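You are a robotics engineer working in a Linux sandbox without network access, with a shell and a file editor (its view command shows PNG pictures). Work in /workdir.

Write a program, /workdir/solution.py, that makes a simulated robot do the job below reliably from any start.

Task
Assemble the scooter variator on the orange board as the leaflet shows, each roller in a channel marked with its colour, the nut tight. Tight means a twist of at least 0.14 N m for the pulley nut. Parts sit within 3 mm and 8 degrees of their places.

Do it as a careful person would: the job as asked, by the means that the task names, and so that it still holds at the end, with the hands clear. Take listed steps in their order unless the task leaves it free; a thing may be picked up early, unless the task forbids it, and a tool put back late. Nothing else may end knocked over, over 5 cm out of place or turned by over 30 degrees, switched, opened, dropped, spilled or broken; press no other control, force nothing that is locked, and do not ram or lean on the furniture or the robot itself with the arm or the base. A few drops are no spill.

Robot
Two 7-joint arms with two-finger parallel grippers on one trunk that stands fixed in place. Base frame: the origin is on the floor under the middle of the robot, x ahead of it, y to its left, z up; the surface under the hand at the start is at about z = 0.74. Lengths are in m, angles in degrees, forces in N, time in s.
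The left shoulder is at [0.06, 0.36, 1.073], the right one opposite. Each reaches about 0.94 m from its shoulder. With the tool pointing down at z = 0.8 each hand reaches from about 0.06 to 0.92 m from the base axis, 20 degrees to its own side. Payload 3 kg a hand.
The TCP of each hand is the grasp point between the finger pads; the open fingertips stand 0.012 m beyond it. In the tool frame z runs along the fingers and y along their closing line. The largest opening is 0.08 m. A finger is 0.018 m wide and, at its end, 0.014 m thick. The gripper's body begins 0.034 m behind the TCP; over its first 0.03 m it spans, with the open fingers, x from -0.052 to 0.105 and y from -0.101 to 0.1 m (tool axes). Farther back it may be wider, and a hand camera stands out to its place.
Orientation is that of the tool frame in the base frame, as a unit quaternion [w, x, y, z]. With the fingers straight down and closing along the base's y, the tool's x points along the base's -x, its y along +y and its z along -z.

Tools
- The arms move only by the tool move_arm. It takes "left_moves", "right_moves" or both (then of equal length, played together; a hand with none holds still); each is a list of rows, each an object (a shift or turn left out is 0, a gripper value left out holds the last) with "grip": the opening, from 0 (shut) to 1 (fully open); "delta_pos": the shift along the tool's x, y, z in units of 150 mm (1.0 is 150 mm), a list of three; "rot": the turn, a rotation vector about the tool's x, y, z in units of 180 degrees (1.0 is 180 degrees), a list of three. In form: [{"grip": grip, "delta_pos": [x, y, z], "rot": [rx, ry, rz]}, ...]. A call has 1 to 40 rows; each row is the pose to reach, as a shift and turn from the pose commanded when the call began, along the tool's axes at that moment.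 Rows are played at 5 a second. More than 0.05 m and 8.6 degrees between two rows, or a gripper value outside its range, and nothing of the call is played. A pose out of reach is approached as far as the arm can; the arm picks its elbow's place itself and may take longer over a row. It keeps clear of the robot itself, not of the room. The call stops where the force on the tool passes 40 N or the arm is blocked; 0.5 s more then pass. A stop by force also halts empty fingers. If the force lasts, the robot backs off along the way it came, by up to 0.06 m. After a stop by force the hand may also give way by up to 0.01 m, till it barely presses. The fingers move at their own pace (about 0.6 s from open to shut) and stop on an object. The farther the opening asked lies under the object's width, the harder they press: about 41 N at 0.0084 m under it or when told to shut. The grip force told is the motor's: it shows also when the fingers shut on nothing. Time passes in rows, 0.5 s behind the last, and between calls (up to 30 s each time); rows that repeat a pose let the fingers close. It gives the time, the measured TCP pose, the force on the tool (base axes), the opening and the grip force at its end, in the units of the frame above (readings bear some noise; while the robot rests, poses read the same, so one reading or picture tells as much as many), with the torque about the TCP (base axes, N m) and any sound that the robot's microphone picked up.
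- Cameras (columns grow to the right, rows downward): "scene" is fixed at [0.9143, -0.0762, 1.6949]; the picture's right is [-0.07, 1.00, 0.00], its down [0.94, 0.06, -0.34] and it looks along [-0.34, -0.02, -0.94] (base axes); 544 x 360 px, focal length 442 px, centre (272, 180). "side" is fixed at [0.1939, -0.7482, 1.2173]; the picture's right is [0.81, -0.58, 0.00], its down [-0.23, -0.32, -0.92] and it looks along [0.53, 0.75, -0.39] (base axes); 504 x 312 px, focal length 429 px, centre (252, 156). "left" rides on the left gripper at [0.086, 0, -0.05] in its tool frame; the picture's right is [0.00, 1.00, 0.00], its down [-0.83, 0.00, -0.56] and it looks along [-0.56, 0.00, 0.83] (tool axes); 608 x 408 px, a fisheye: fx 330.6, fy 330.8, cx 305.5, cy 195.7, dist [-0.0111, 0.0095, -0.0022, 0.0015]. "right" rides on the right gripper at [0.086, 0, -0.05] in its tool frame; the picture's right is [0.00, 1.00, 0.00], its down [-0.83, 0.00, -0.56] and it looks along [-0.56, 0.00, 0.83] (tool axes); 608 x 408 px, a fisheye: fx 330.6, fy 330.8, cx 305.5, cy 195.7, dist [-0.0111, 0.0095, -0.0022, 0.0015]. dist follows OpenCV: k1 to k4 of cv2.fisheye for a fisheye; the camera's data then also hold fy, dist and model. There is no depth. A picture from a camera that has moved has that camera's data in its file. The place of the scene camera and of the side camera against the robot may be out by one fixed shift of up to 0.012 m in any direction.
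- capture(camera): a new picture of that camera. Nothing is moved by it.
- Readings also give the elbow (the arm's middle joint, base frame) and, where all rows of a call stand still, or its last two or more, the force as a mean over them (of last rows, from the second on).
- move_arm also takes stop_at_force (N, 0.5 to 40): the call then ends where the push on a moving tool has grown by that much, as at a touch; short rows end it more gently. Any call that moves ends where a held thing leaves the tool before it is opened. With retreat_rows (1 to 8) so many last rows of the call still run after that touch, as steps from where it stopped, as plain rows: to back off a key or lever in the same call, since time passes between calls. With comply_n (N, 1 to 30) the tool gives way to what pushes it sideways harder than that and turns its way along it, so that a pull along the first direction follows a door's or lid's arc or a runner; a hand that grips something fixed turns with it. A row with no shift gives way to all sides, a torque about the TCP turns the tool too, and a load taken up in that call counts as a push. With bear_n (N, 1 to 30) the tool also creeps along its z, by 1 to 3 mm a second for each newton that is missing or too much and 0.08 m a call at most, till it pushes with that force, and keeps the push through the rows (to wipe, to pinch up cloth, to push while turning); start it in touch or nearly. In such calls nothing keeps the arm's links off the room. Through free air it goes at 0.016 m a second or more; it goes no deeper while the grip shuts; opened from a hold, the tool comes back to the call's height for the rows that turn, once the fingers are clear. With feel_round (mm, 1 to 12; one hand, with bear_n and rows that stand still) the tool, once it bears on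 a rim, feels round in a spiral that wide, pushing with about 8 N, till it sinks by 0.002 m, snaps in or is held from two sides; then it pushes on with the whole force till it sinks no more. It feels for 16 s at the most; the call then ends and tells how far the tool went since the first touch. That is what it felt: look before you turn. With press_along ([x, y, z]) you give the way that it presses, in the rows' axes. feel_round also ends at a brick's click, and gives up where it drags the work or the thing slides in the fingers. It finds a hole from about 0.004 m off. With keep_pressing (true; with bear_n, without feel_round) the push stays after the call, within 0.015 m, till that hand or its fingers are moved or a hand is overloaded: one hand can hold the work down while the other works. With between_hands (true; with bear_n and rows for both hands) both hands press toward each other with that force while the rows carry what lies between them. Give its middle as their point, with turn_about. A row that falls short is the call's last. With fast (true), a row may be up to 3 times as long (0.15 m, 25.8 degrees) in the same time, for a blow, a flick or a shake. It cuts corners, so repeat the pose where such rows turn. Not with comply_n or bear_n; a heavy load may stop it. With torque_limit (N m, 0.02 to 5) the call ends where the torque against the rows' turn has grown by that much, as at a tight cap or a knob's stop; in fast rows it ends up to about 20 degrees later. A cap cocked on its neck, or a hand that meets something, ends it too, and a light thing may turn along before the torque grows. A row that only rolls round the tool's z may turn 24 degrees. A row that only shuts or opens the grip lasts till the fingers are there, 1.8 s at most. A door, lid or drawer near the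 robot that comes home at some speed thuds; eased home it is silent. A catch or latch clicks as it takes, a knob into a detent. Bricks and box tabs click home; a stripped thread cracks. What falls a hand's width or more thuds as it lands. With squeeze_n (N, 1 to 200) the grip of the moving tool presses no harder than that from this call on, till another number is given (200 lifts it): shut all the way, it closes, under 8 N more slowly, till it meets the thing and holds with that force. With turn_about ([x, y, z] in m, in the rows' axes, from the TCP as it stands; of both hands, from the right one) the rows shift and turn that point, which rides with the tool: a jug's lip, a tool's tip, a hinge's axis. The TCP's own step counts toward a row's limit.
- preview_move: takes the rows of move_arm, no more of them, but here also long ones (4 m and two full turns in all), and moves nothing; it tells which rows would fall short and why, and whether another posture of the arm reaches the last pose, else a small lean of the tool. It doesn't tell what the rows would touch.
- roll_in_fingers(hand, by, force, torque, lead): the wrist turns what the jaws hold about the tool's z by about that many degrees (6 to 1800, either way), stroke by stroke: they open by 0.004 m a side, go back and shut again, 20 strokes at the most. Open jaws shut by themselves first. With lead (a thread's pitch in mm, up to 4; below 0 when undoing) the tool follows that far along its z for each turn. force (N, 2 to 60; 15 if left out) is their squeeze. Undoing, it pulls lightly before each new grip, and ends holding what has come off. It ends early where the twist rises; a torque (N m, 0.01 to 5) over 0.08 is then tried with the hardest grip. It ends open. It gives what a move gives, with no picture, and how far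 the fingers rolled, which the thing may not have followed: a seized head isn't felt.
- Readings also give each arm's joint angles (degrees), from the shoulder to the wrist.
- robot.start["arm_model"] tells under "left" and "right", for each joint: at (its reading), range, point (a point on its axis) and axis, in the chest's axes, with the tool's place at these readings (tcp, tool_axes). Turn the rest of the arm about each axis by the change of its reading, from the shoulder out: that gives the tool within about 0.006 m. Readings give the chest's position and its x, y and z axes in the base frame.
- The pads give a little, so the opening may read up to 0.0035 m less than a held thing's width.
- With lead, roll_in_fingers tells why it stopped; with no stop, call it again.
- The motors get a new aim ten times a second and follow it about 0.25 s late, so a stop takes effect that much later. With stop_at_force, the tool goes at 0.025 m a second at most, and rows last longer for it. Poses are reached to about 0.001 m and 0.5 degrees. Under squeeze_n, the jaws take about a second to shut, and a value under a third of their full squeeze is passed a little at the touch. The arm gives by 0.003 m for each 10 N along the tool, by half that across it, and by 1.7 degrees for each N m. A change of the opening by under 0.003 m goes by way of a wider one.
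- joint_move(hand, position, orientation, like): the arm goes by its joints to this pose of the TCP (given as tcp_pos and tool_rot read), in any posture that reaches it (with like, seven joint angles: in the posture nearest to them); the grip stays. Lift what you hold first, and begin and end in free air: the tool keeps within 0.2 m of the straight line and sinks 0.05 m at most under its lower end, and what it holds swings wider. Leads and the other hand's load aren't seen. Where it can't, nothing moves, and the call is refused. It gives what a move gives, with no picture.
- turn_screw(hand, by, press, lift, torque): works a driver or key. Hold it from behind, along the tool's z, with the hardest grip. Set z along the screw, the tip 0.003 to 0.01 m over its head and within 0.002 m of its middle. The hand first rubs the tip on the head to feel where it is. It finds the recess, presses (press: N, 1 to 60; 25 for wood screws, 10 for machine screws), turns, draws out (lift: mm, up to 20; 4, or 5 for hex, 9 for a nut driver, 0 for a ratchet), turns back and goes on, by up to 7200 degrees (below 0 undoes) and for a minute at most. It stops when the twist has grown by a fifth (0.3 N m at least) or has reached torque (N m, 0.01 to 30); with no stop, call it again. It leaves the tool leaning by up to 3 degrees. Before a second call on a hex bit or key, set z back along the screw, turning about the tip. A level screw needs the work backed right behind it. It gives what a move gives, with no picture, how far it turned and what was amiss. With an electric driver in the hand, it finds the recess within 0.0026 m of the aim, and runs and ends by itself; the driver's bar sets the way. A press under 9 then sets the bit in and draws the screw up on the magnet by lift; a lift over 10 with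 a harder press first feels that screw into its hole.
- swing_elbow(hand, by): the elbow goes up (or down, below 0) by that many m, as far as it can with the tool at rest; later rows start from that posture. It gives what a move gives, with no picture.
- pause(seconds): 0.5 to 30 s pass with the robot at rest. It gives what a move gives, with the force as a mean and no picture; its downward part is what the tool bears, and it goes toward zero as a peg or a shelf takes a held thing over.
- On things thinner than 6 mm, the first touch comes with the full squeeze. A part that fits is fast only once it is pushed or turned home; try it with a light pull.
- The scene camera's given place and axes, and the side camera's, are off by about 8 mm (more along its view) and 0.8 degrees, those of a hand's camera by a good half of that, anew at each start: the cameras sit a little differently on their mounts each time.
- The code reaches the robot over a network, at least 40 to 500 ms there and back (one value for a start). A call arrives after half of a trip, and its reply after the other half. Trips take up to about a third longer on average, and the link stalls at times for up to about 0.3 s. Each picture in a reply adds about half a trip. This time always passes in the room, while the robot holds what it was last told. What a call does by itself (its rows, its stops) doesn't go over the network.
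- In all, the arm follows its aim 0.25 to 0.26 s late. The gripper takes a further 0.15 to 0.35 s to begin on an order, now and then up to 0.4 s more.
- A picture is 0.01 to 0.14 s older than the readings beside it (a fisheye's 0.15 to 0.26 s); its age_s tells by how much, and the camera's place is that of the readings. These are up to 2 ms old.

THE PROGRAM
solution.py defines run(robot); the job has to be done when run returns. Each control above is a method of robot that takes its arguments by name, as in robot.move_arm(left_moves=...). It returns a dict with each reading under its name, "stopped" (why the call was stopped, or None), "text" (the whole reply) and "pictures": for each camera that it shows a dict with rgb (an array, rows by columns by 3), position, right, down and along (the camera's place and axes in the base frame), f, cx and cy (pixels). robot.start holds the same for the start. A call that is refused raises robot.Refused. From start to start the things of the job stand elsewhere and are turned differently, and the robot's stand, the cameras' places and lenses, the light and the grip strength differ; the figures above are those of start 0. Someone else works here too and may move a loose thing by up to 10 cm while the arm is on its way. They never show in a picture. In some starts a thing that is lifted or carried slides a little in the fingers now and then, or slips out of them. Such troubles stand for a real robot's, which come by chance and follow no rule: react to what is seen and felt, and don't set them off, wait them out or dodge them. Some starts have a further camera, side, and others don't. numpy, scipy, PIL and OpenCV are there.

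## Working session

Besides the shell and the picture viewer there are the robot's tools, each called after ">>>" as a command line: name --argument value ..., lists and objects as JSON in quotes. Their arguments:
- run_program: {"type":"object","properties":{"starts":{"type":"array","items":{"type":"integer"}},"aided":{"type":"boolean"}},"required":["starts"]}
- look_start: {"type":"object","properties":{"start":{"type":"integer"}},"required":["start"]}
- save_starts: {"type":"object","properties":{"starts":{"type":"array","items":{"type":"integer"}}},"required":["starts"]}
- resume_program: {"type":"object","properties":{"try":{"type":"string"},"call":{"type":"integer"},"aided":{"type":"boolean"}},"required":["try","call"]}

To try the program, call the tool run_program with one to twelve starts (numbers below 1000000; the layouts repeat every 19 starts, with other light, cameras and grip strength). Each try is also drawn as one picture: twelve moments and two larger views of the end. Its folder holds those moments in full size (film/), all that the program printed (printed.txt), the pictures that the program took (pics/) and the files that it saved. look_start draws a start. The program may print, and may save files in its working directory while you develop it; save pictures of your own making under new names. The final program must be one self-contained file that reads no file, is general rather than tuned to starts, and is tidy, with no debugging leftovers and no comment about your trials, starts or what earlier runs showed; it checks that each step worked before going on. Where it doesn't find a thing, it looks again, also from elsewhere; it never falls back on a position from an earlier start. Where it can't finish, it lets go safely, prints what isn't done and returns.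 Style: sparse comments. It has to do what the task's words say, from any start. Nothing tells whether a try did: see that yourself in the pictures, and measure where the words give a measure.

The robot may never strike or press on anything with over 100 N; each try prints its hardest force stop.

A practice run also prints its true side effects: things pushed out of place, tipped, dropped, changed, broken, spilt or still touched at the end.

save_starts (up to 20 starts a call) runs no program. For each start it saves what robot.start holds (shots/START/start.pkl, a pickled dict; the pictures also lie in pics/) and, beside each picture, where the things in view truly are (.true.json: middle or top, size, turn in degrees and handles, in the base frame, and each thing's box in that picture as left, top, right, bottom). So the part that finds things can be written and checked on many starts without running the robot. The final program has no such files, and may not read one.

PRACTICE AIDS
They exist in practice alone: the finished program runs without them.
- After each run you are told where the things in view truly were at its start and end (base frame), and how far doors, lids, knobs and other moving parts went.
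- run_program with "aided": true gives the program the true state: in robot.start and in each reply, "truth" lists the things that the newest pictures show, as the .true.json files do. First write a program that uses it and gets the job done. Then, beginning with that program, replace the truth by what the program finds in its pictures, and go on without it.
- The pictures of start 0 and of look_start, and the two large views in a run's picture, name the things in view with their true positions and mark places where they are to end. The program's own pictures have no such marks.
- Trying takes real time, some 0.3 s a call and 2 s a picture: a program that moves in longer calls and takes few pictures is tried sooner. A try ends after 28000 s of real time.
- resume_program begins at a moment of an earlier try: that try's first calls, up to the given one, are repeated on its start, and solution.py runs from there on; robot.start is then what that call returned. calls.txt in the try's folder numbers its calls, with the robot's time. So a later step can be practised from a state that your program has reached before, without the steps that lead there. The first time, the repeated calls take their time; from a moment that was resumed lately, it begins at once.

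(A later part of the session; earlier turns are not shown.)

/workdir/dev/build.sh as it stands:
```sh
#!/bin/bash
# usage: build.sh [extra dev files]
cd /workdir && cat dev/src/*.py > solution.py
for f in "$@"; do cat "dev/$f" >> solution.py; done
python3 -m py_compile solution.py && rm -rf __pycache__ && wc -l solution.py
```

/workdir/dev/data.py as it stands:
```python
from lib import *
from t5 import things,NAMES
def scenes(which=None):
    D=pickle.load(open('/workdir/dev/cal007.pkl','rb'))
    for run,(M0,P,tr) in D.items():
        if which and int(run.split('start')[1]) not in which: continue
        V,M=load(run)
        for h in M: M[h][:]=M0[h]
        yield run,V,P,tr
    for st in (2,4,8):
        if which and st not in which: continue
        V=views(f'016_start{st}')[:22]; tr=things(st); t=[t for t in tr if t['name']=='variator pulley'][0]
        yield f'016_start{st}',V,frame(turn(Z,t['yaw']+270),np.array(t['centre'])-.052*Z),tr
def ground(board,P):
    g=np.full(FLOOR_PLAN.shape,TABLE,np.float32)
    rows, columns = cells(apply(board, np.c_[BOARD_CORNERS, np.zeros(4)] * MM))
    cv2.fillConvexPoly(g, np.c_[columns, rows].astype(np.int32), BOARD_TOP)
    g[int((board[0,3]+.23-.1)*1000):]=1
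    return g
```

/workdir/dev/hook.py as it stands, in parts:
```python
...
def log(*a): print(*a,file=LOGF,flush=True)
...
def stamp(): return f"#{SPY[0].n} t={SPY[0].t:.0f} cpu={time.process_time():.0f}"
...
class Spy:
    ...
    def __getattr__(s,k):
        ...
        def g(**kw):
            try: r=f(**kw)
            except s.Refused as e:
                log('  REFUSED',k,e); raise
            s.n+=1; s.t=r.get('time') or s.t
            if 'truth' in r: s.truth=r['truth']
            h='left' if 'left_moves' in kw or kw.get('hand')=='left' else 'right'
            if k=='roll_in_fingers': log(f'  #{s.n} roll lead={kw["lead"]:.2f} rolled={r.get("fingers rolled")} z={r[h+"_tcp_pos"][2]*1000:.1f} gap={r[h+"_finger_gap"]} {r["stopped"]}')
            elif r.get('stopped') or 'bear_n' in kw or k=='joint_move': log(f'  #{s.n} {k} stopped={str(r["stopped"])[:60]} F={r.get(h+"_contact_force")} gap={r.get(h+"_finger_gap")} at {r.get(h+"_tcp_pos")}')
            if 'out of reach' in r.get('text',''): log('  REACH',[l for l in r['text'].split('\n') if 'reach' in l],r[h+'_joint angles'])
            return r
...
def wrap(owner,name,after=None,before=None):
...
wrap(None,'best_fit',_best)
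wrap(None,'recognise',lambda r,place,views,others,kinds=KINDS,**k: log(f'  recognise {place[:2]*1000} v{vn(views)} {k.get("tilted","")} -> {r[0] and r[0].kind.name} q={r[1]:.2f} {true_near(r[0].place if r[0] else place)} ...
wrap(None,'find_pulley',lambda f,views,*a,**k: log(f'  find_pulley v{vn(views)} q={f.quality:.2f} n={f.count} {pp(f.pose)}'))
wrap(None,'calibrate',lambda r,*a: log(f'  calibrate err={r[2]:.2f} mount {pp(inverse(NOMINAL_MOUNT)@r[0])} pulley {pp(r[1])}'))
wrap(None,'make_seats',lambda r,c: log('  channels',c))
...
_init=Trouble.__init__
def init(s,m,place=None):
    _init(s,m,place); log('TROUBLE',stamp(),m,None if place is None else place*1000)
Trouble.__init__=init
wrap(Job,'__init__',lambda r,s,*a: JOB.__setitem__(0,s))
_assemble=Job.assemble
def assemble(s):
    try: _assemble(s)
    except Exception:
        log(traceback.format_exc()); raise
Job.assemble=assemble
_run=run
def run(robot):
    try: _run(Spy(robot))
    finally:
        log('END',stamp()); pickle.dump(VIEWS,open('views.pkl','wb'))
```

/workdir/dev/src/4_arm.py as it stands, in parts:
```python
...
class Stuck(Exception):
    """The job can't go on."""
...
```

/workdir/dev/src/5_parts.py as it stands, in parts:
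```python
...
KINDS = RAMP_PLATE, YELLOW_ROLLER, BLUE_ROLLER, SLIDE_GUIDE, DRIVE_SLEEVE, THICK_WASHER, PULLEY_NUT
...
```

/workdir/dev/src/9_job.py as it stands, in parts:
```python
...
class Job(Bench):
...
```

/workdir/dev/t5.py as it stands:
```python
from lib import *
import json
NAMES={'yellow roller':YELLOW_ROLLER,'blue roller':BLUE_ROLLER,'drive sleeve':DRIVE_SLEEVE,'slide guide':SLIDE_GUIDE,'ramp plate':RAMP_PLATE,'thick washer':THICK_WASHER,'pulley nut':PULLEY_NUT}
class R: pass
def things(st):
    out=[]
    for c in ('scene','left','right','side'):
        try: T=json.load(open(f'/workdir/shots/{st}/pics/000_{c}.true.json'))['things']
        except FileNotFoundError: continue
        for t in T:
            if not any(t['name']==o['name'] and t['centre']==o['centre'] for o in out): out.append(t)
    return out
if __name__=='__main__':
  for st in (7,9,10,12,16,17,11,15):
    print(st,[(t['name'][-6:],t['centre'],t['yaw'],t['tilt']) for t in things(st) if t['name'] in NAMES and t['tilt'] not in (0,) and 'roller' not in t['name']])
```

View /workdir/shots/0/pics/000_side.png

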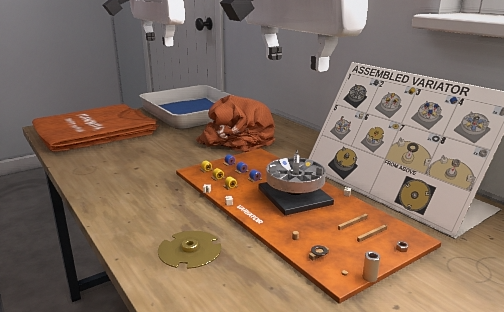

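```bash
cd /workdir/dev; python3 - <<'E'
s=open('hook.py').read()
s=s.replace("lambda r,place,views,others,kinds=KINDS,**k:","lambda r,place,views,others,kinds,support=None,**k:")
s=s.replace("""    _init(s,m,place); log('TROUBLE',stamp(),m,None if place is None else place*1000)
""","""    _init(s,m,place)
    if 'clear view' in m: return log('  noview')
    NT[0]+=1; log('TROUBLE',stamp(),m,None if place is None else place*1000)
    if 'out of reach' in m: log('   ',SPY[0].last.get('text','')[:900].replace('\\n',' | '))
NT=[0]; CAP_T,CAP_N=1700,9
_adv=Job.advance
def advance(s,*a):
    if SPY[0].t>CAP_T or NT[0]>=CAP_N: raise Stuck('DEV CAP')
    _adv(s,*a)
Job.advance=advance
wrap(None,'background',lambda g,*a: np.savez_compressed('ground.npz',g=g))
""")
s=s.replace("s.n+=1; s.t=r.get('time') or s.t","s.n+=1; s.t=r.get('time') or s.t; s.last=r")
s=s.replace("log(f'  calibrate err={r[2]:.2f} mount","log(f'  calibrate err={r[2]:.2f} doubt={r[3]*1000:.2f} mount")
open('hook.py','w').write(s)
E
cat > mkground.py <<'E'
from data import *
G={}
for run,V,P,tr in scenes():
    st=int(run.split('start')[1])%19
    if run.startswith('007'): continue
    pairs=[V[2:4][::-1],V[4:6][::-1],V[9:11],V[11:13]] if V[7].hand=='right' else [V[2:4][::-1],V[4:6][::-1],V[13:15],V[15:17]]
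    print(run,[v.hand[0] for v in V])
E
python3 - <<'E'
from data import *
for run,V,P,tr in scenes([0,8]):
    print(run,[(v.hand[0],(v.eye*100).round().tolist()) for v in V])
E
ls ../runs; grep -l background *.py; free -m
```

```text
007_start0 [('l', [45.0, 33.0, 106.0]), ('l', [63.0, 31.0, 106.0]), ('l', [63.0, 8.0, 106.0]), ('l', [45.0, 8.0, 106.0]), ('l', [60.0, -9.0, 102.0]), ('l', [60.0, -1.0, 95.0]), ('l', [74.0, 5.0, 99.0]), ('l', [77.0, -5.0, 101.0]), ('r', [45.0, -33.0, 106.0]), ('r', [63.0, -31.0, 106.0]), ('r', [63.0, -8.0, 106.0]), ('r', [45.0, -8.0, 106.0]), ('r', [67.0, -6.0, 102.0]), ('r', [62.0, -15.0, 95.0]), ('r', [78.0, -21.0, 99.0]), ('r', [85.0, -12.0, 101.0])]
016_start8 [('l', [42.0, 36.0, 105.0]), ('l', [58.0, 40.0, 109.0]), ('l', [58.0, 32.0, 109.0]), ('l', [58.0, 14.0, 109.0]), ('l', [58.0, 6.0, 109.0]), ('l', [62.0, 10.0, 105.0]), ('l', [42.0, 10.0, 105.0]), ('l', [79.0, 8.0, 102.0]), ('l', [77.0, 26.0, 94.0]), ('l', [64.0, 12.0, 104.0]), ('l', [65.0, -4.0, 97.0]), ('r', [42.0, -37.0, 105.0]), ('r', [58.0, -41.0, 109.0]), ('r', [58.0, -32.0, 109.0]), ('r', [58.0, -14.0, 109.0]), ('r', [58.0, -6.0, 109.0]), ('r', [62.0, -10.0, 105.0]), ('r', [42.0, -10.0, 105.0]), ('r', [65.0, 9.0, 103.0]), ('r', [59.0, -1.0, 93.0]), ('r', [74.0, 4.0, 103.0]), ('r', [78.0, 8.0, 98.0])]
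002_start10
003_start10
004_start10
004_start2
005_start2
006_start18
007_start0
007_start1
007_start11
007_start12
007_start15
007_start16
007_start17
007_start29
007_start3
007_start5
007_start7
007_start9
008_start1
008_start2
009_start1
009_start2
010_start2
011_start1
011_start2
012_start1
013_start1
014_start1
014_start2
015_start1
016_start1
016_start2
016_start3
016_start4
016_start6
016_start8
017_start0
017_start7
017_start9
018_start0
hook.py
u10.py
               total        used        free      shared  buff/cache   available
Mem:            3987         348        3547          13         315        3638
Swap:              0           0           0
```

```bash
cd /workdir; dev/build.sh hook.py
```

```text
1982 solution.py
```

>>> run_program --starts '[0,5,7,10,12,13,14,17,18]' --aided true

```text
start 0: the program ran to its end; ended at 1606 s after 863 calls; force stops 0; side effects: none; picture: runs/019_start0/film.png
truly, at the start (base frame, m): variator pulley middle [0.751, -0.102, 0.804], turned -102.0 degrees; yellow roller middle [0.66, 0.14, 0.763], turned 180.0 degrees; blue roller middle [0.73, 0.14, 0.763], turned 180.0 degrees; yellow roller middle [0.66, 0.082, 0.763], turned 180.0 degrees; blue roller middle [0.73, 0.082, 0.763], turned 180.0 degrees; yellow roller middle [0.66, 0.024, 0.763], turned 180.0 degrees; blue roller middle [0.73, 0.024, 0.763], turned 180.0 degrees; slide guide middle [0.613, -0.044, 0.759], turned 159.0 degrees; slide guide middle [0.857, -0.161, 0.759], turned 127.0 degrees; slide guide middle [0.602, 0.034, 0.759], turned -131.0 degrees; drive sleeve middle [0.672, -0.388, 0.774], turned -177.0 degrees; ramp plate middle [0.472, -0.131, 0.746], turned -161.0 degrees; thick washer middle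 [0.645, -0.295, 0.762], turned -90.0 degrees; pulley nut middle [0.783, -0.367, 0.757], turned 146.0 degrees; orange t-shirt middle [0.858, 0.297, 0.784]
truly, at the end (base frame, m): variator pulley middle [0.751, -0.102, 0.804], turned -102.0 degrees; yellow roller middle [0.78, -0.092, 0.814], turned 19.0 degrees; blue roller middle [0.721, -0.111, 0.814], turned 18.0 degrees; yellow roller middle [0.745, -0.134, 0.813], turned 78.0 degrees; blue roller middle [0.757, -0.072, 0.814], turned 79.0 degrees; yellow roller middle [0.728, -0.081, 0.813], turned 141.0 degrees; blue roller middle [0.774, -0.122, 0.813], turned 139.0 degrees; slide guide middle [0.701, -0.092, 0.831], turned 169.0 degrees; slide guide middle [0.857, -0.161, 0.759], turned 127.0 degrees; slide guide middle [0.767, -0.151, 0.831], turned -71.0 degrees; drive sleeve middle [0.751, -0.102, 0.803], turned 126.0 degrees; ramp plate middle [0.472, -0.131, 0.746], turned -161.0 degrees; thick washer middle [0.645, -0.295, 0.762], turned -90.0 degrees; pulley nut middle [0.783, -0.367, 0.757], turned 146.0 degrees; folded orange t-shirt middle [0.534, 0.641, 0.769], turned -89.0 degrees; folded orange t-shirt middle [0.551, 0.646, 0.749], turned -91.0 degrees
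truly, parts that move: green flat box left front ear turns from 90 (shut) to 0 (open) degrees: -0 at the start, -0 to -0 on the way, -0 at the end
there is no room to grip the slide guide; trying again
there is no room to grip the slide guide; trying again
there is no room to grip the slide guide; trying again
there is no room to grip the slide guide; trying again
there is no room to grip the slide guide; trying again
there is no room to grip the slide guide; trying again
there is no room to grip the slide guide; trying again
there is no room to grip the slide guide; trying again
there is no room to grip the slide guide; trying again
not finished (DEV CAP); not fitted: {'slide guide': 1, 'ramp plate': 1, 'washer': 1, 'nut': 1}

start 5: the program ran to its end; ended at 942 s after 533 calls; force stops 0; side effects: none; picture: runs/019_start5/film.png
truly, at the start (base frame, m): variator pulley middle [0.561, -0.102, 0.799], turned 60.0 degrees; yellow roller middle [0.661, 0.14, 0.763], turned 180.0 degrees; blue roller middle [0.731, 0.14, 0.763], turned 180.0 degrees; yellow roller middle [0.661, 0.082, 0.763], turned 180.0 degrees; blue roller middle [0.731, 0.082, 0.763], turned 180.0 degrees; yellow roller middle [0.661, 0.024, 0.763], turned 180.0 degrees; blue roller middle [0.731, 0.024, 0.763], turned 180.0 degrees; slide guide middle [0.885, 0.166, 0.747], turned -136.0 degrees; slide guide middle [0.751, 0.177, 0.759], turned -99.0 degrees; slide guide middle [0.804, -0.066, 0.759], turned -117.0 degrees; drive sleeve middle [0.819, -0.106, 0.774], turned -43.0 degrees; ramp plate middle [0.775, -0.28, 0.767], turned -90.0 degrees; thick washer middle [0.645, -0.295, 0.762], turned -90.0 degrees; pulley nut middle [0.788, -0.38, 0.757],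 turned -56.0 degrees; orange t-shirt middle [0.858, 0.297, 0.784]; orange job board middle [0.73, -0.105, 0.753], turned -90.0 degrees
truly, at the end (base frame, m): variator pulley middle [0.561, -0.102, 0.799], turned 60.0 degrees; yellow roller middle [0.575, -0.129, 0.81], turned 14.0 degrees; blue roller middle [0.544, -0.13, 0.807], turned 42.0 degrees; yellow roller middle [0.528, -0.103, 0.805], turned -180.0 degrees; blue roller middle [0.544, -0.076, 0.807], turned 92.0 degrees; yellow roller middle [0.575, -0.076, 0.81], turned 41.0 degrees; blue roller middle [0.591, -0.103, 0.811], turned 180.0 degrees; slide guide middle [0.885, 0.166, 0.747], turned -136.0 degrees; slide guide middle [0.559, -0.051, 0.826], turned 90.0 degrees; slide guide middle [0.603, -0.128, 0.831], turned -32.0 degrees; drive sleeve middle [0.561, -0.102, 0.798], turned 75.0 degrees; ramp plate middle [0.775, -0.28, 0.767], turned -90.0 degrees; thick washer middle [0.645, -0.295, 0.762], turned -90.0 degrees; pulley nut middle [0.788, -0.38, 0.757], turned -56.0 degrees; folded orange t-shirt middle [0.534, 0.641, 0.769], turned -89.0 degrees; folded orange t-shirt middle [0.551, 0.646, 0.749], turned -91.0 degrees
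truly, parts that move: green flat box left lid wing turns from 90 (shut) to 0 (open) degrees: 0 at the start, 0 to 0 on the way, 0 at the end
there is no room to grip the slide guide; trying again
there is no room to grip the slide guide; trying again
there is no room to grip the slide guide; trying again
there is no room to grip the slide guide; trying again
there is no room to grip the slide guide; trying again
there is no room to grip the slide guide; trying again
there is no room to grip the slide guide; trying again
there is no room to grip the slide guide; trying again
there is no room to grip the slide guide; trying again
not finished (DEV CAP); not fitted: {'slide guide': 1, 'ramp plate': 1, 'washer': 1, 'nut': 1}

start 7: the program ran to its end; ended at 1599 s after 879 calls; force stops 0; side effects: none; picture: runs/019_start7/film.png
truly, at the start (base frame, m): variator pulley middle [0.702, 0.034, 0.804], turned -88.0 degrees; yellow roller middle [0.61, 0.29, 0.763], turned -180.0 degrees; blue roller middle [0.68, 0.29, 0.763], turned -180.0 degrees; yellow roller middle [0.61, 0.232, 0.763], turned -180.0 degrees; blue roller middle [0.68, 0.232, 0.763], turned -180.0 degrees; yellow roller middle [0.61, 0.174, 0.763], turned -180.0 degrees; blue roller middle [0.68, 0.174, 0.763], turned -180.0 degrees; slide guide middle [0.792, 0.067, 0.759], turned 2.0 degrees; slide guide middle [0.833, -0.056, 0.747], turned -97.0 degrees; slide guide middle [0.625, 0.139, 0.759], turned -1.0 degrees; drive sleeve middle [0.763, 0.171, 0.774], turned -44.0 degrees; ramp plate middle [0.424, -0.23, 0.746], turned -156.0 degrees; thick washer middle [0.595, -0.145, 0.762], turned -90.0 degrees; pulley nut middle [0.681, -0.237, 0.757], turned -168.0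 degrees; orange job board middle [0.68, 0.045, 0.753], turned -90.0 degrees
truly, at the end (base frame, m): variator pulley middle [0.702, 0.034, 0.804], turned -88.0 degrees; yellow roller middle [0.704, 0.002, 0.813], turned 92.0 degrees; blue roller middle [0.729, 0.02, 0.813], turned 152.0 degrees; yellow roller middle [0.675, 0.048, 0.813], turned 152.0 degrees; blue roller middle [0.701, 0.066, 0.813], turned 93.0 degrees; yellow roller middle [0.729, 0.051, 0.813], turned 32.0 degrees; blue roller middle [0.676, 0.018, 0.814], turned -147.0 degrees; slide guide middle [0.792, 0.067, 0.759], turned 2.0 degrees; slide guide middle [0.833, -0.056, 0.747], turned -97.0 degrees; slide guide middle [0.729, -0.009, 0.831], turned -58.0 degrees; drive sleeve middle [0.702, 0.035, 0.803], turned 5.0 degrees; ramp plate middle [0.424, -0.23, 0.746], turned -156.0 degrees; thick washer middle [0.595, -0.145, 0.762], turned -90.0 degrees; pulley nut middle [0.681, -0.237, 0.757], turned -168.0 degrees; spark plug carton middle [0.565, -0.48, 0.751], turned -90.0 degrees; green flat box left front ear middle [0.401, -0.589, 0.741], turned to -0.0 degrees (shut 90.0, open 0.0)
truly, parts that move: green flat box left front ear turns from 90 (shut) to 0 (open) degrees: -0 at the start, -0 to -0 on the way, -0 at the end
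the yellow roller jams over its seat; trying again
the drive sleeve slipped out of the fingers; trying again
the drive sleeve isn't where it was; trying again
there is no room to grip the slide guide; trying again
there is no room to grip the slide guide; trying again
there is no room to grip the slide guide; trying again
there is no room to grip the slide guide; trying again
there is no room to grip the slide guide; trying again
there is no room to grip the slide guide; trying again
not finished (DEV CAP); not fitted: {'slide guide': 2, 'ramp plate': 1, 'washer': 1, 'nut': 1}

start 10: the program ran to its end; ended at 992 s after 493 calls; force stops 0; side effects: none; picture: runs/019_start10/film.png
truly, at the start (base frame, m): variator pulley middle [0.63, 0.095, 0.804], turned -90.0 degrees; yellow roller middle [0.56, 0.34, 0.763], turned 180.0 degrees; blue roller middle [0.63, 0.34, 0.763], turned 180.0 degrees; yellow roller middle [0.56, 0.282, 0.763], turned 180.0 degrees; blue roller middle [0.63, 0.282, 0.763], turned 180.0 degrees; yellow roller middle [0.56, 0.224, 0.763], turned 180.0 degrees; blue roller middle [0.63, 0.224, 0.763], turned 180.0 degrees; slide guide middle [0.606, 0.438, 0.747], turned 76.0 degrees; slide guide middle [0.76, 0.258, 0.759], turned -5.0 degrees; slide guide middle [0.753, 0.102, 0.759], turned -23.0 degrees; drive sleeve middle [0.787, 0.163, 0.756], turned -89.0 degrees; ramp plate middle [0.675, -0.08, 0.767], turned -90.0 degrees; thick washer middle [0.545, -0.095, 0.762], turned -90.0 degrees; pulley nut middle [0.442, 0.126, 0.745], turned 131.0 degrees; orange t-shirt middle [0.758, 0.497, 0.784]; orange job board middle [0.63, 0.095, 0.753], turned -90.0 degrees
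truly, at the end (base frame, m): variator pulley middle [0.63, 0.095, 0.804], turned -90.0 degrees; yellow roller middle [0.603, 0.11, 0.813], turned 150.0 degrees; blue roller middle [0.657, 0.079, 0.814], turned 149.0 degrees; yellow roller middle [0.63, 0.064, 0.813], turned 90.0 degrees; blue roller middle [0.63, 0.125, 0.813], turned 90.0 degrees; yellow roller middle [0.657, 0.11, 0.813], turned 30.0 degrees; blue roller middle [0.602, 0.08, 0.813], turned 30.0 degrees; slide guide middle [0.606, 0.438, 0.747], turned 76.0 degrees; slide guide middle [0.42, 0.259, 0.747], turned -150.0 degrees; slide guide middle [0.753, 0.102, 0.759], turned -23.0 degrees; drive sleeve middle [0.787, 0.164, 0.756], turned -88.0 degrees; ramp plate middle [0.675, -0.08, 0.767], turned -90.0 degrees; thick washer middle [0.545, -0.095, 0.762], turned -90.0 degrees; pulley nut middle [0.442, 0.126, 0.745], turned 131.0 degrees; spark plug carton middle [0.515, -0.43, 0.751], turned -90.0 degrees; green flat box left side middle [0.458, -0.539, 0.741], turned to 0.0 degrees (shut 90.0, open 0.0)
truly, parts that move: green flat box left side turns from 90 (shut) to 0 (open) degrees: 0 at the start, 0 to 0 on the way, 0 at the end
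there is no room to grip the drive sleeve; trying again
there is no room to grip the drive sleeve; trying again
there is no room to grip the drive sleeve; trying again
there is no room to grip the drive sleeve; trying again
there is no room to grip the drive sleeve; trying again
there is no room to grip the drive sleeve; trying again
there is no room to grip the drive sleeve; trying again
there is no room to grip the drive sleeve; trying again
there is no room to grip the drive sleeve; trying again
not finished (DEV CAP); not fitted: {'drive sleeve': 1, 'slide guide': 3, 'ramp plate': 1, 'washer': 1, 'nut': 1}

start 12: the program ran to its end; ended at 1100 s after 629 calls; force stops 0; side effects: none; picture: runs/019_start12/film.png
truly, at the start (base frame, m): variator pulley middle [0.689, -0.09, 0.804], turned -167.0 degrees; yellow roller middle [0.61, 0.24, 0.763], turned 0.0 degrees; blue roller middle [0.68, 0.24, 0.763], turned 0.0 degrees; yellow roller middle [0.61, 0.182, 0.763], turned 0.0 degrees; blue roller middle [0.68, 0.182, 0.763], turned 0.0 degrees; yellow roller middle [0.61, 0.124, 0.763], turned 0.0 degrees; blue roller middle [0.68, 0.124, 0.763], turned 0.0 degrees; slide guide middle [0.56, 0.239, 0.759], turned 178.0 degrees; slide guide middle [0.656, 0.297, 0.747], turned 114.0 degrees; slide guide middle [0.644, -0.201, 0.759], turned 74.0 degrees; drive sleeve middle [0.523, -0.31, 0.762], turned 91.0 degrees; ramp plate middle [0.738, -0.276, 0.758], turned 177.0 degrees; thick washer middle [0.595, -0.195, 0.762], turned -90.0 degrees; pulley nut middle [0.578, -0.007, 0.757], turned 109.0 degrees; orange job board middle [0.68, -0.005, 0.753], turned -90.0 degrees; spark plug carton middle [0.565, -0.53, 0.751],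 turned -90.0 degrees
truly, at the end (base frame, m): variator pulley middle [0.689, -0.09, 0.804], turned -167.0 degrees; yellow roller middle [0.658, -0.096, 0.813], turned 13.0 degrees; blue roller middle [0.68, -0.119, 0.813], turned 74.0 degrees; yellow roller middle [0.71, -0.113, 0.813], turned 133.0 degrees; blue roller middle [0.719, -0.083, 0.814], turned 13.0 degrees; yellow roller middle [0.698, -0.059, 0.813], turned -107.0 degrees; blue roller middle [0.668, -0.067, 0.813], turned -47.0 degrees; slide guide middle [0.678, -0.039, 0.831], turned 103.0 degrees; slide guide middle [0.656, 0.297, 0.747], turned 114.0 degrees; slide guide middle [0.738, -0.105, 0.831], turned -17.0 degrees; drive sleeve middle [0.689, -0.089, 0.803], turned 114.0 degrees; ramp plate middle [0.738, -0.276, 0.758], turned 177.0 degrees; thick washer middle [0.595, -0.195, 0.762], turned -90.0 degrees; pulley nut middle [0.578, -0.007, 0.757], turned 109.0 degrees; spark plug carton middle [0.565, -0.53, 0.751], turned -90.0 degrees; green flat box left front ear middle [0.401, -0.639, 0.741], turned to -0.0 degrees (shut 90.0, open 0.0)
truly, parts that move: green flat box left front ear turns from 90 (shut) to 0 (open) degrees: -0 at the start, -0 to -0 on the way, -0 at the end
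the yellow roller isn't seen in its seat; trying again
the blue roller isn't seen in its seat; trying again
the blue roller isn't seen in its seat; trying again
there is no room to grip the slide guide; trying again
there is no room to grip the slide guide; trying again
there is no room to grip the slide guide; trying again
there is no room to grip the slide guide; trying again
there is no room to grip the slide guide; trying again
there is no room to grip the slide guide; trying again
not finished (DEV CAP); not fitted: {'slide guide': 1, 'ramp plate': 1, 'washer': 1, 'nut': 1}

start 13: the program ran to its end; ended at 1777 s after 782 calls; force stops 0; side effects: none; picture: runs/019_start13/film.png
truly, at the start (base frame, m): variator pulley middle [0.757, 0.022, 0.804], turned 169.0 degrees; yellow roller middle [0.61, 0.24, 0.763], turned -180.0 degrees; blue roller middle [0.68, 0.24, 0.763], turned -180.0 degrees; yellow roller middle [0.61, 0.182, 0.763], turned -180.0 degrees; blue roller middle [0.68, 0.182, 0.763], turned -180.0 degrees; yellow roller middle [0.61, 0.124, 0.763], turned -180.0 degrees; blue roller middle [0.68, 0.124, 0.763], turned -180.0 degrees; slide guide middle [0.646, 0.269, 0.759], turned 56.0 degrees; slide guide middle [0.726, 0.169, 0.759], turned -112.0 degrees; slide guide middle [0.621, -0.116, 0.759], turned 119.0 degrees; drive sleeve middle [0.591, -0.354, 0.762], turned 127.0 degrees; ramp plate middle [0.478, 0.001, 0.746], turned 176.0 degrees; thick washer middle [0.595, -0.195, 0.762], turned -90.0 degrees; pulley nut middle [0.574, -0.284, 0.757], turned -38.0 degrees; spark plug carton middle [0.565, -0.53, 0.751], turned -90.0 degrees; orange job board middle [0.68, -0.005, 0.753], turned -90.0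 degrees
truly, at the end (base frame, m): variator pulley middle [0.757, 0.022, 0.804], turned 169.0 degrees; yellow roller middle [0.777, 0.045, 0.813], turned 50.0 degrees; blue roller middle [0.737, -0.002, 0.813], turned 47.0 degrees; yellow roller middle [0.727, 0.028, 0.813], turned 169.0 degrees; blue roller middle [0.747, 0.05, 0.813], turned 110.0 degrees; yellow roller middle [0.768, -0.008, 0.813], turned -70.0 degrees; blue roller middle [0.787, 0.016, 0.813], turned -11.0 degrees; slide guide middle [0.709, 0.005, 0.832], turned -161.0 degrees; slide guide middle [0.766, 0.072, 0.832], turned 80.0 degrees; slide guide middle [0.796, -0.012, 0.831], turned -40.0 degrees; drive sleeve middle [0.757, 0.021, 0.803], turned 87.0 degrees; ramp plate middle [0.478, 0.001, 0.746], turned 176.0 degrees; thick washer middle [0.595, -0.195, 0.762], turned -90.0 degrees; pulley nut middle [0.574, -0.284, 0.757], turned -38.0 degrees; spark plug carton middle [0.565, -0.53, 0.751], turned -90.0 degrees; green flat box left front ear middle [0.401, -0.639, 0.741], turned to -0.0 degrees (shut 90.0, open 0.0)
truly, parts that move: green flat box left front ear turns from 90 (shut) to 0 (open) degrees: -0 at the start, -0 to -0 on the way, -0 at the end
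the yellow roller isn't seen in its seat; trying again
the blue roller isn't seen in its seat; trying again
not finished (DEV CAP); not fitted: {'ramp plate': 1, 'washer': 1, 'nut': 1}

start 14: the program ran to its end; ended at 1689 s after 783 calls; force stops 0; side effects: none; picture: runs/019_start14/film.png
truly, at the start (base frame, m): variator pulley middle [0.652, 0.049, 0.804], turned 18.0 degrees; yellow roller middle [0.66, 0.29, 0.763], turned -180.0 degrees; blue roller middle [0.73, 0.29, 0.763], turned -180.0 degrees; yellow roller middle [0.66, 0.232, 0.763], turned -180.0 degrees; blue roller middle [0.73, 0.232, 0.763], turned -180.0 degrees; yellow roller middle [0.66, 0.174, 0.763], turned -180.0 degrees; blue roller middle [0.73, 0.174, 0.763], turned -180.0 degrees; slide guide middle [0.56, 0.191, 0.747], turned 109.0 degrees; slide guide middle [0.654, 0.35, 0.747], turned -37.0 degrees; slide guide middle [0.815, 0.11, 0.759], turned -80.0 degrees; drive sleeve middle [0.857, 0.102, 0.774], turned -73.0 degrees; ramp plate middle [0.775, -0.13, 0.767], turned -90.0 degrees; thick washer middle [0.645, -0.145, 0.762], turned -90.0 degrees; pulley nut middle [0.494, -0.022, 0.745], turned -123.0 degrees; orange job board middle [0.73, 0.045, 0.753], turned -90.0 degrees; spark plug carton middle [0.615, -0.48, 0.751], turned -90.0 degrees
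truly, at the end (base frame, m): variator pulley middle [0.652, 0.049, 0.804], turned 18.0 degrees; yellow roller middle [0.629, 0.07, 0.814], turned 138.0 degrees; blue roller middle [0.623, 0.04, 0.814], turned 18.0 degrees; yellow roller middle [0.645, 0.019, 0.813], turned 78.0 degrees; blue roller middle [0.674, 0.029, 0.813], turned 137.0 degrees; yellow roller middle [0.682, 0.059, 0.814], turned -162.0 degrees; blue roller middle [0.659, 0.079, 0.813], turned 77.0 degrees; slide guide middle [0.56, 0.191, 0.747], turned 109.0 degrees; slide guide middle [0.654, 0.35, 0.747], turned -37.0 degrees; slide guide middle [0.815, 0.11, 0.759], turned -80.0 degrees; drive sleeve middle [0.857, 0.102, 0.774], turned -73.0 degrees; ramp plate middle [0.775, -0.13, 0.767], turned -90.0 degrees; thick washer middle [0.645, -0.145, 0.762], turned -90.0 degrees; pulley nut middle [0.494, -0.022, 0.745], turned -123.0 degrees; green flat box left front ear middle [0.451, -0.589, 0.741], turned to -0.0 degrees (shut 90.0, open 0.0); spark plug carton middle [0.615, -0.48, 0.751], turned -90.0 degrees
truly, parts that move: green flat box left front ear turns from 90 (shut) to 0 (open) degrees: -0 at the start, -0 to -0 on the way, -0 at the end
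the fingers missed the yellow roller; trying again
the yellow roller isn't where it was; trying again
the blue roller isn't seen in its seat; trying again
there is no room to grip the drive sleeve; trying again
there is no room to grip the drive sleeve; trying again
there is no room to grip the drive sleeve; trying again
there is no room to grip the drive sleeve; trying again
there is no room to grip the drive sleeve; trying again
there is no room to grip the drive sleeve; trying again
not finished (DEV CAP); not fitted: {'drive sleeve': 1, 'slide guide': 3, 'ramp plate': 1, 'washer': 1, 'nut': 1}

start 17: the program ran to its end; ended at 1082 s after 551 calls; force stops 0; side effects: none; picture: runs/019_start17/film.png
truly, at the start (base frame, m): variator pulley middle [0.452, -0.103, 0.799], turned -128.0 degrees; yellow roller middle [0.561, 0.14, 0.763], turned -180.0 degrees; blue roller middle [0.631, 0.14, 0.763], turned -180.0 degrees; yellow roller middle [0.561, 0.082, 0.763], turned 180.0 degrees; blue roller middle [0.631, 0.082, 0.763], turned -180.0 degrees; yellow roller middle [0.561, 0.024, 0.763], turned -180.0 degrees; blue roller middle [0.631, 0.024, 0.763], turned 180.0 degrees; slide guide middle [0.601, 0.203, 0.747], turned -112.0 degrees; slide guide middle [0.803, 0.152, 0.747], turned -144.0 degrees; slide guide middle [0.558, 0.176, 0.759], turned -41.0 degrees; drive sleeve middle [0.609, -0.023, 0.774], turned 176.0 degrees; ramp plate middle [0.658, -0.164, 0.758], turned -131.0 degrees; thick washer middle [0.545, -0.295, 0.762], turned -90.0 degrees; pulley nut middle [0.663, -0.405, 0.751], turned -144.0 degrees; orange t-shirt middle [0.758, 0.298, 0.784]; orange job board middle [0.63, -0.105, 0.753], turned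 -90.0 degrees
truly, at the end (base frame, m): variator pulley middle [0.452, -0.103, 0.799], turned -128.0 degrees; yellow roller middle [0.482, -0.108, 0.81], turned 165.0 degrees; blue roller middle [0.421, -0.098, 0.805], turned 165.0 degrees; yellow roller middle [0.432, -0.126, 0.806], turned -104.0 degrees; blue roller middle [0.463, -0.132, 0.809], turned 69.0 degrees; yellow roller middle [0.44, -0.073, 0.807], turned -17.0 degrees; blue roller middle [0.471, -0.078, 0.809], turned -104.0 degrees; slide guide middle [0.443, -0.154, 0.825], turned -98.0 degrees; slide guide middle [0.803, 0.152, 0.747], turned -144.0 degrees; slide guide middle [0.511, 0.038, 0.759], turned -67.0 degrees; drive sleeve middle [0.452, -0.102, 0.798], turned 162.0 degrees; ramp plate middle [0.658, -0.164, 0.758], turned -131.0 degrees; thick washer middle [0.545, -0.295, 0.762], turned -90.0 degrees; pulley nut middle [0.663, -0.405, 0.751], turned -144.0 degrees; folded orange t-shirt middle [0.433, 0.641, 0.769], turned -89.0 degrees; spark plug carton middle [0.515, -0.63, 0.751], turned -90.0 degrees
the blue roller slipped out of the fingers; trying again
the slide guide slipped out of the fingers; trying again
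there is no room to grip the slide guide; trying again
there is no room to grip the slide guide; trying again
there is no room to grip the slide guide; trying again
there is no room to grip the slide guide; trying again
there is no room to grip the slide guide; trying again
there is no room to grip the slide guide; trying again
there is no room to grip the slide guide; trying again
not finished (DEV CAP); not fitted: {'slide guide': 2, 'ramp plate': 1, 'washer': 1, 'nut': 1}

start 18: the program ran to its end; ended at 1578 s after 747 calls; force stops 0; side effects: none; picture: runs/019_start18/film.png
truly, at the start (base frame, m): variator pulley middle [0.704, 0.011, 0.804], turned -80.0 degrees; yellow roller middle [0.56, 0.24, 0.763], turned -180.0 degrees; blue roller middle [0.63, 0.24, 0.763], turned -180.0 degrees; yellow roller middle [0.56, 0.182, 0.763], turned -180.0 degrees; blue roller middle [0.63, 0.182, 0.763], turned -180.0 degrees; yellow roller middle [0.56, 0.124, 0.763], turned -180.0 degrees; blue roller middle [0.63, 0.124, 0.763], turned -180.0 degrees; slide guide middle [0.601, 0.315, 0.747], turned 1.0 degrees; slide guide middle [0.786, 0.254, 0.747], turned 73.0 degrees; slide guide middle [0.584, -0.174, 0.759], turned 28.0 degrees; drive sleeve middle [0.478, -0.099, 0.762], turned 103.0 degrees; ramp plate middle [0.675, -0.18, 0.767], turned -90.0 degrees; thick washer middle [0.545, -0.195, 0.762], turned -90.0 degrees; pulley nut middle [0.36, -0.31, 0.745], turned 158.0 degrees; orange t-shirt middle [0.758, 0.398, 0.784]; spark plug carton middle [0.515, -0.53, 0.751], turned -90.0 degrees
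truly, at the end (base frame, m): variator pulley middle [0.704, 0.011, 0.804], turned -80.0 degrees; yellow roller middle [0.675, 0.022, 0.813], turned 160.0 degrees; blue roller middle [0.732, 0.0, 0.813], turned 159.0 degrees; yellow roller middle [0.728, 0.031, 0.813], turned 40.0 degrees; blue roller middle [0.699, 0.041, 0.813], turned 100.0 degrees; yellow roller middle [0.709, -0.019, 0.814], turned -79.0 degrees; blue roller middle [0.68, -0.009, 0.813], turned 40.0 degrees; slide guide middle [0.737, -0.029, 0.831], turned -51.0 degrees; slide guide middle [0.786, 0.254, 0.747], turned 73.0 degrees; slide guide middle [0.654, 0.003, 0.832], turned -170.0 degrees; drive sleeve middle [0.704, 0.011, 0.803], turned 103.0 degrees; ramp plate middle [0.675, -0.18, 0.767], turned -90.0 degrees; thick washer middle [0.545, -0.195, 0.762], turned -90.0 degrees; pulley nut middle [0.36, -0.31, 0.745], turned 158.0 degrees; spark plug carton middle [0.515, -0.53, 0.751], turned -90.0 degrees; brake pad carton middle [0.585, -0.53, 0.751], turned -90.0 degrees
there is no room to grip the slide guide; trying again
there is no room to grip the slide guide; trying again
there is no room to grip the slide guide; trying again
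there is no room to grip the slide guide; trying again
there is no room to grip the slide guide; trying again
there is no room to grip the slide guide; trying again
there is no room to grip the slide guide; trying again
there is no room to grip the slide guide; trying again
there is no room to grip the slide guide; trying again
not finished (DEV CAP); not fitted: {'slide guide': 1, 'ramp plate': 1, 'washer': 1, 'nut': 1}
```

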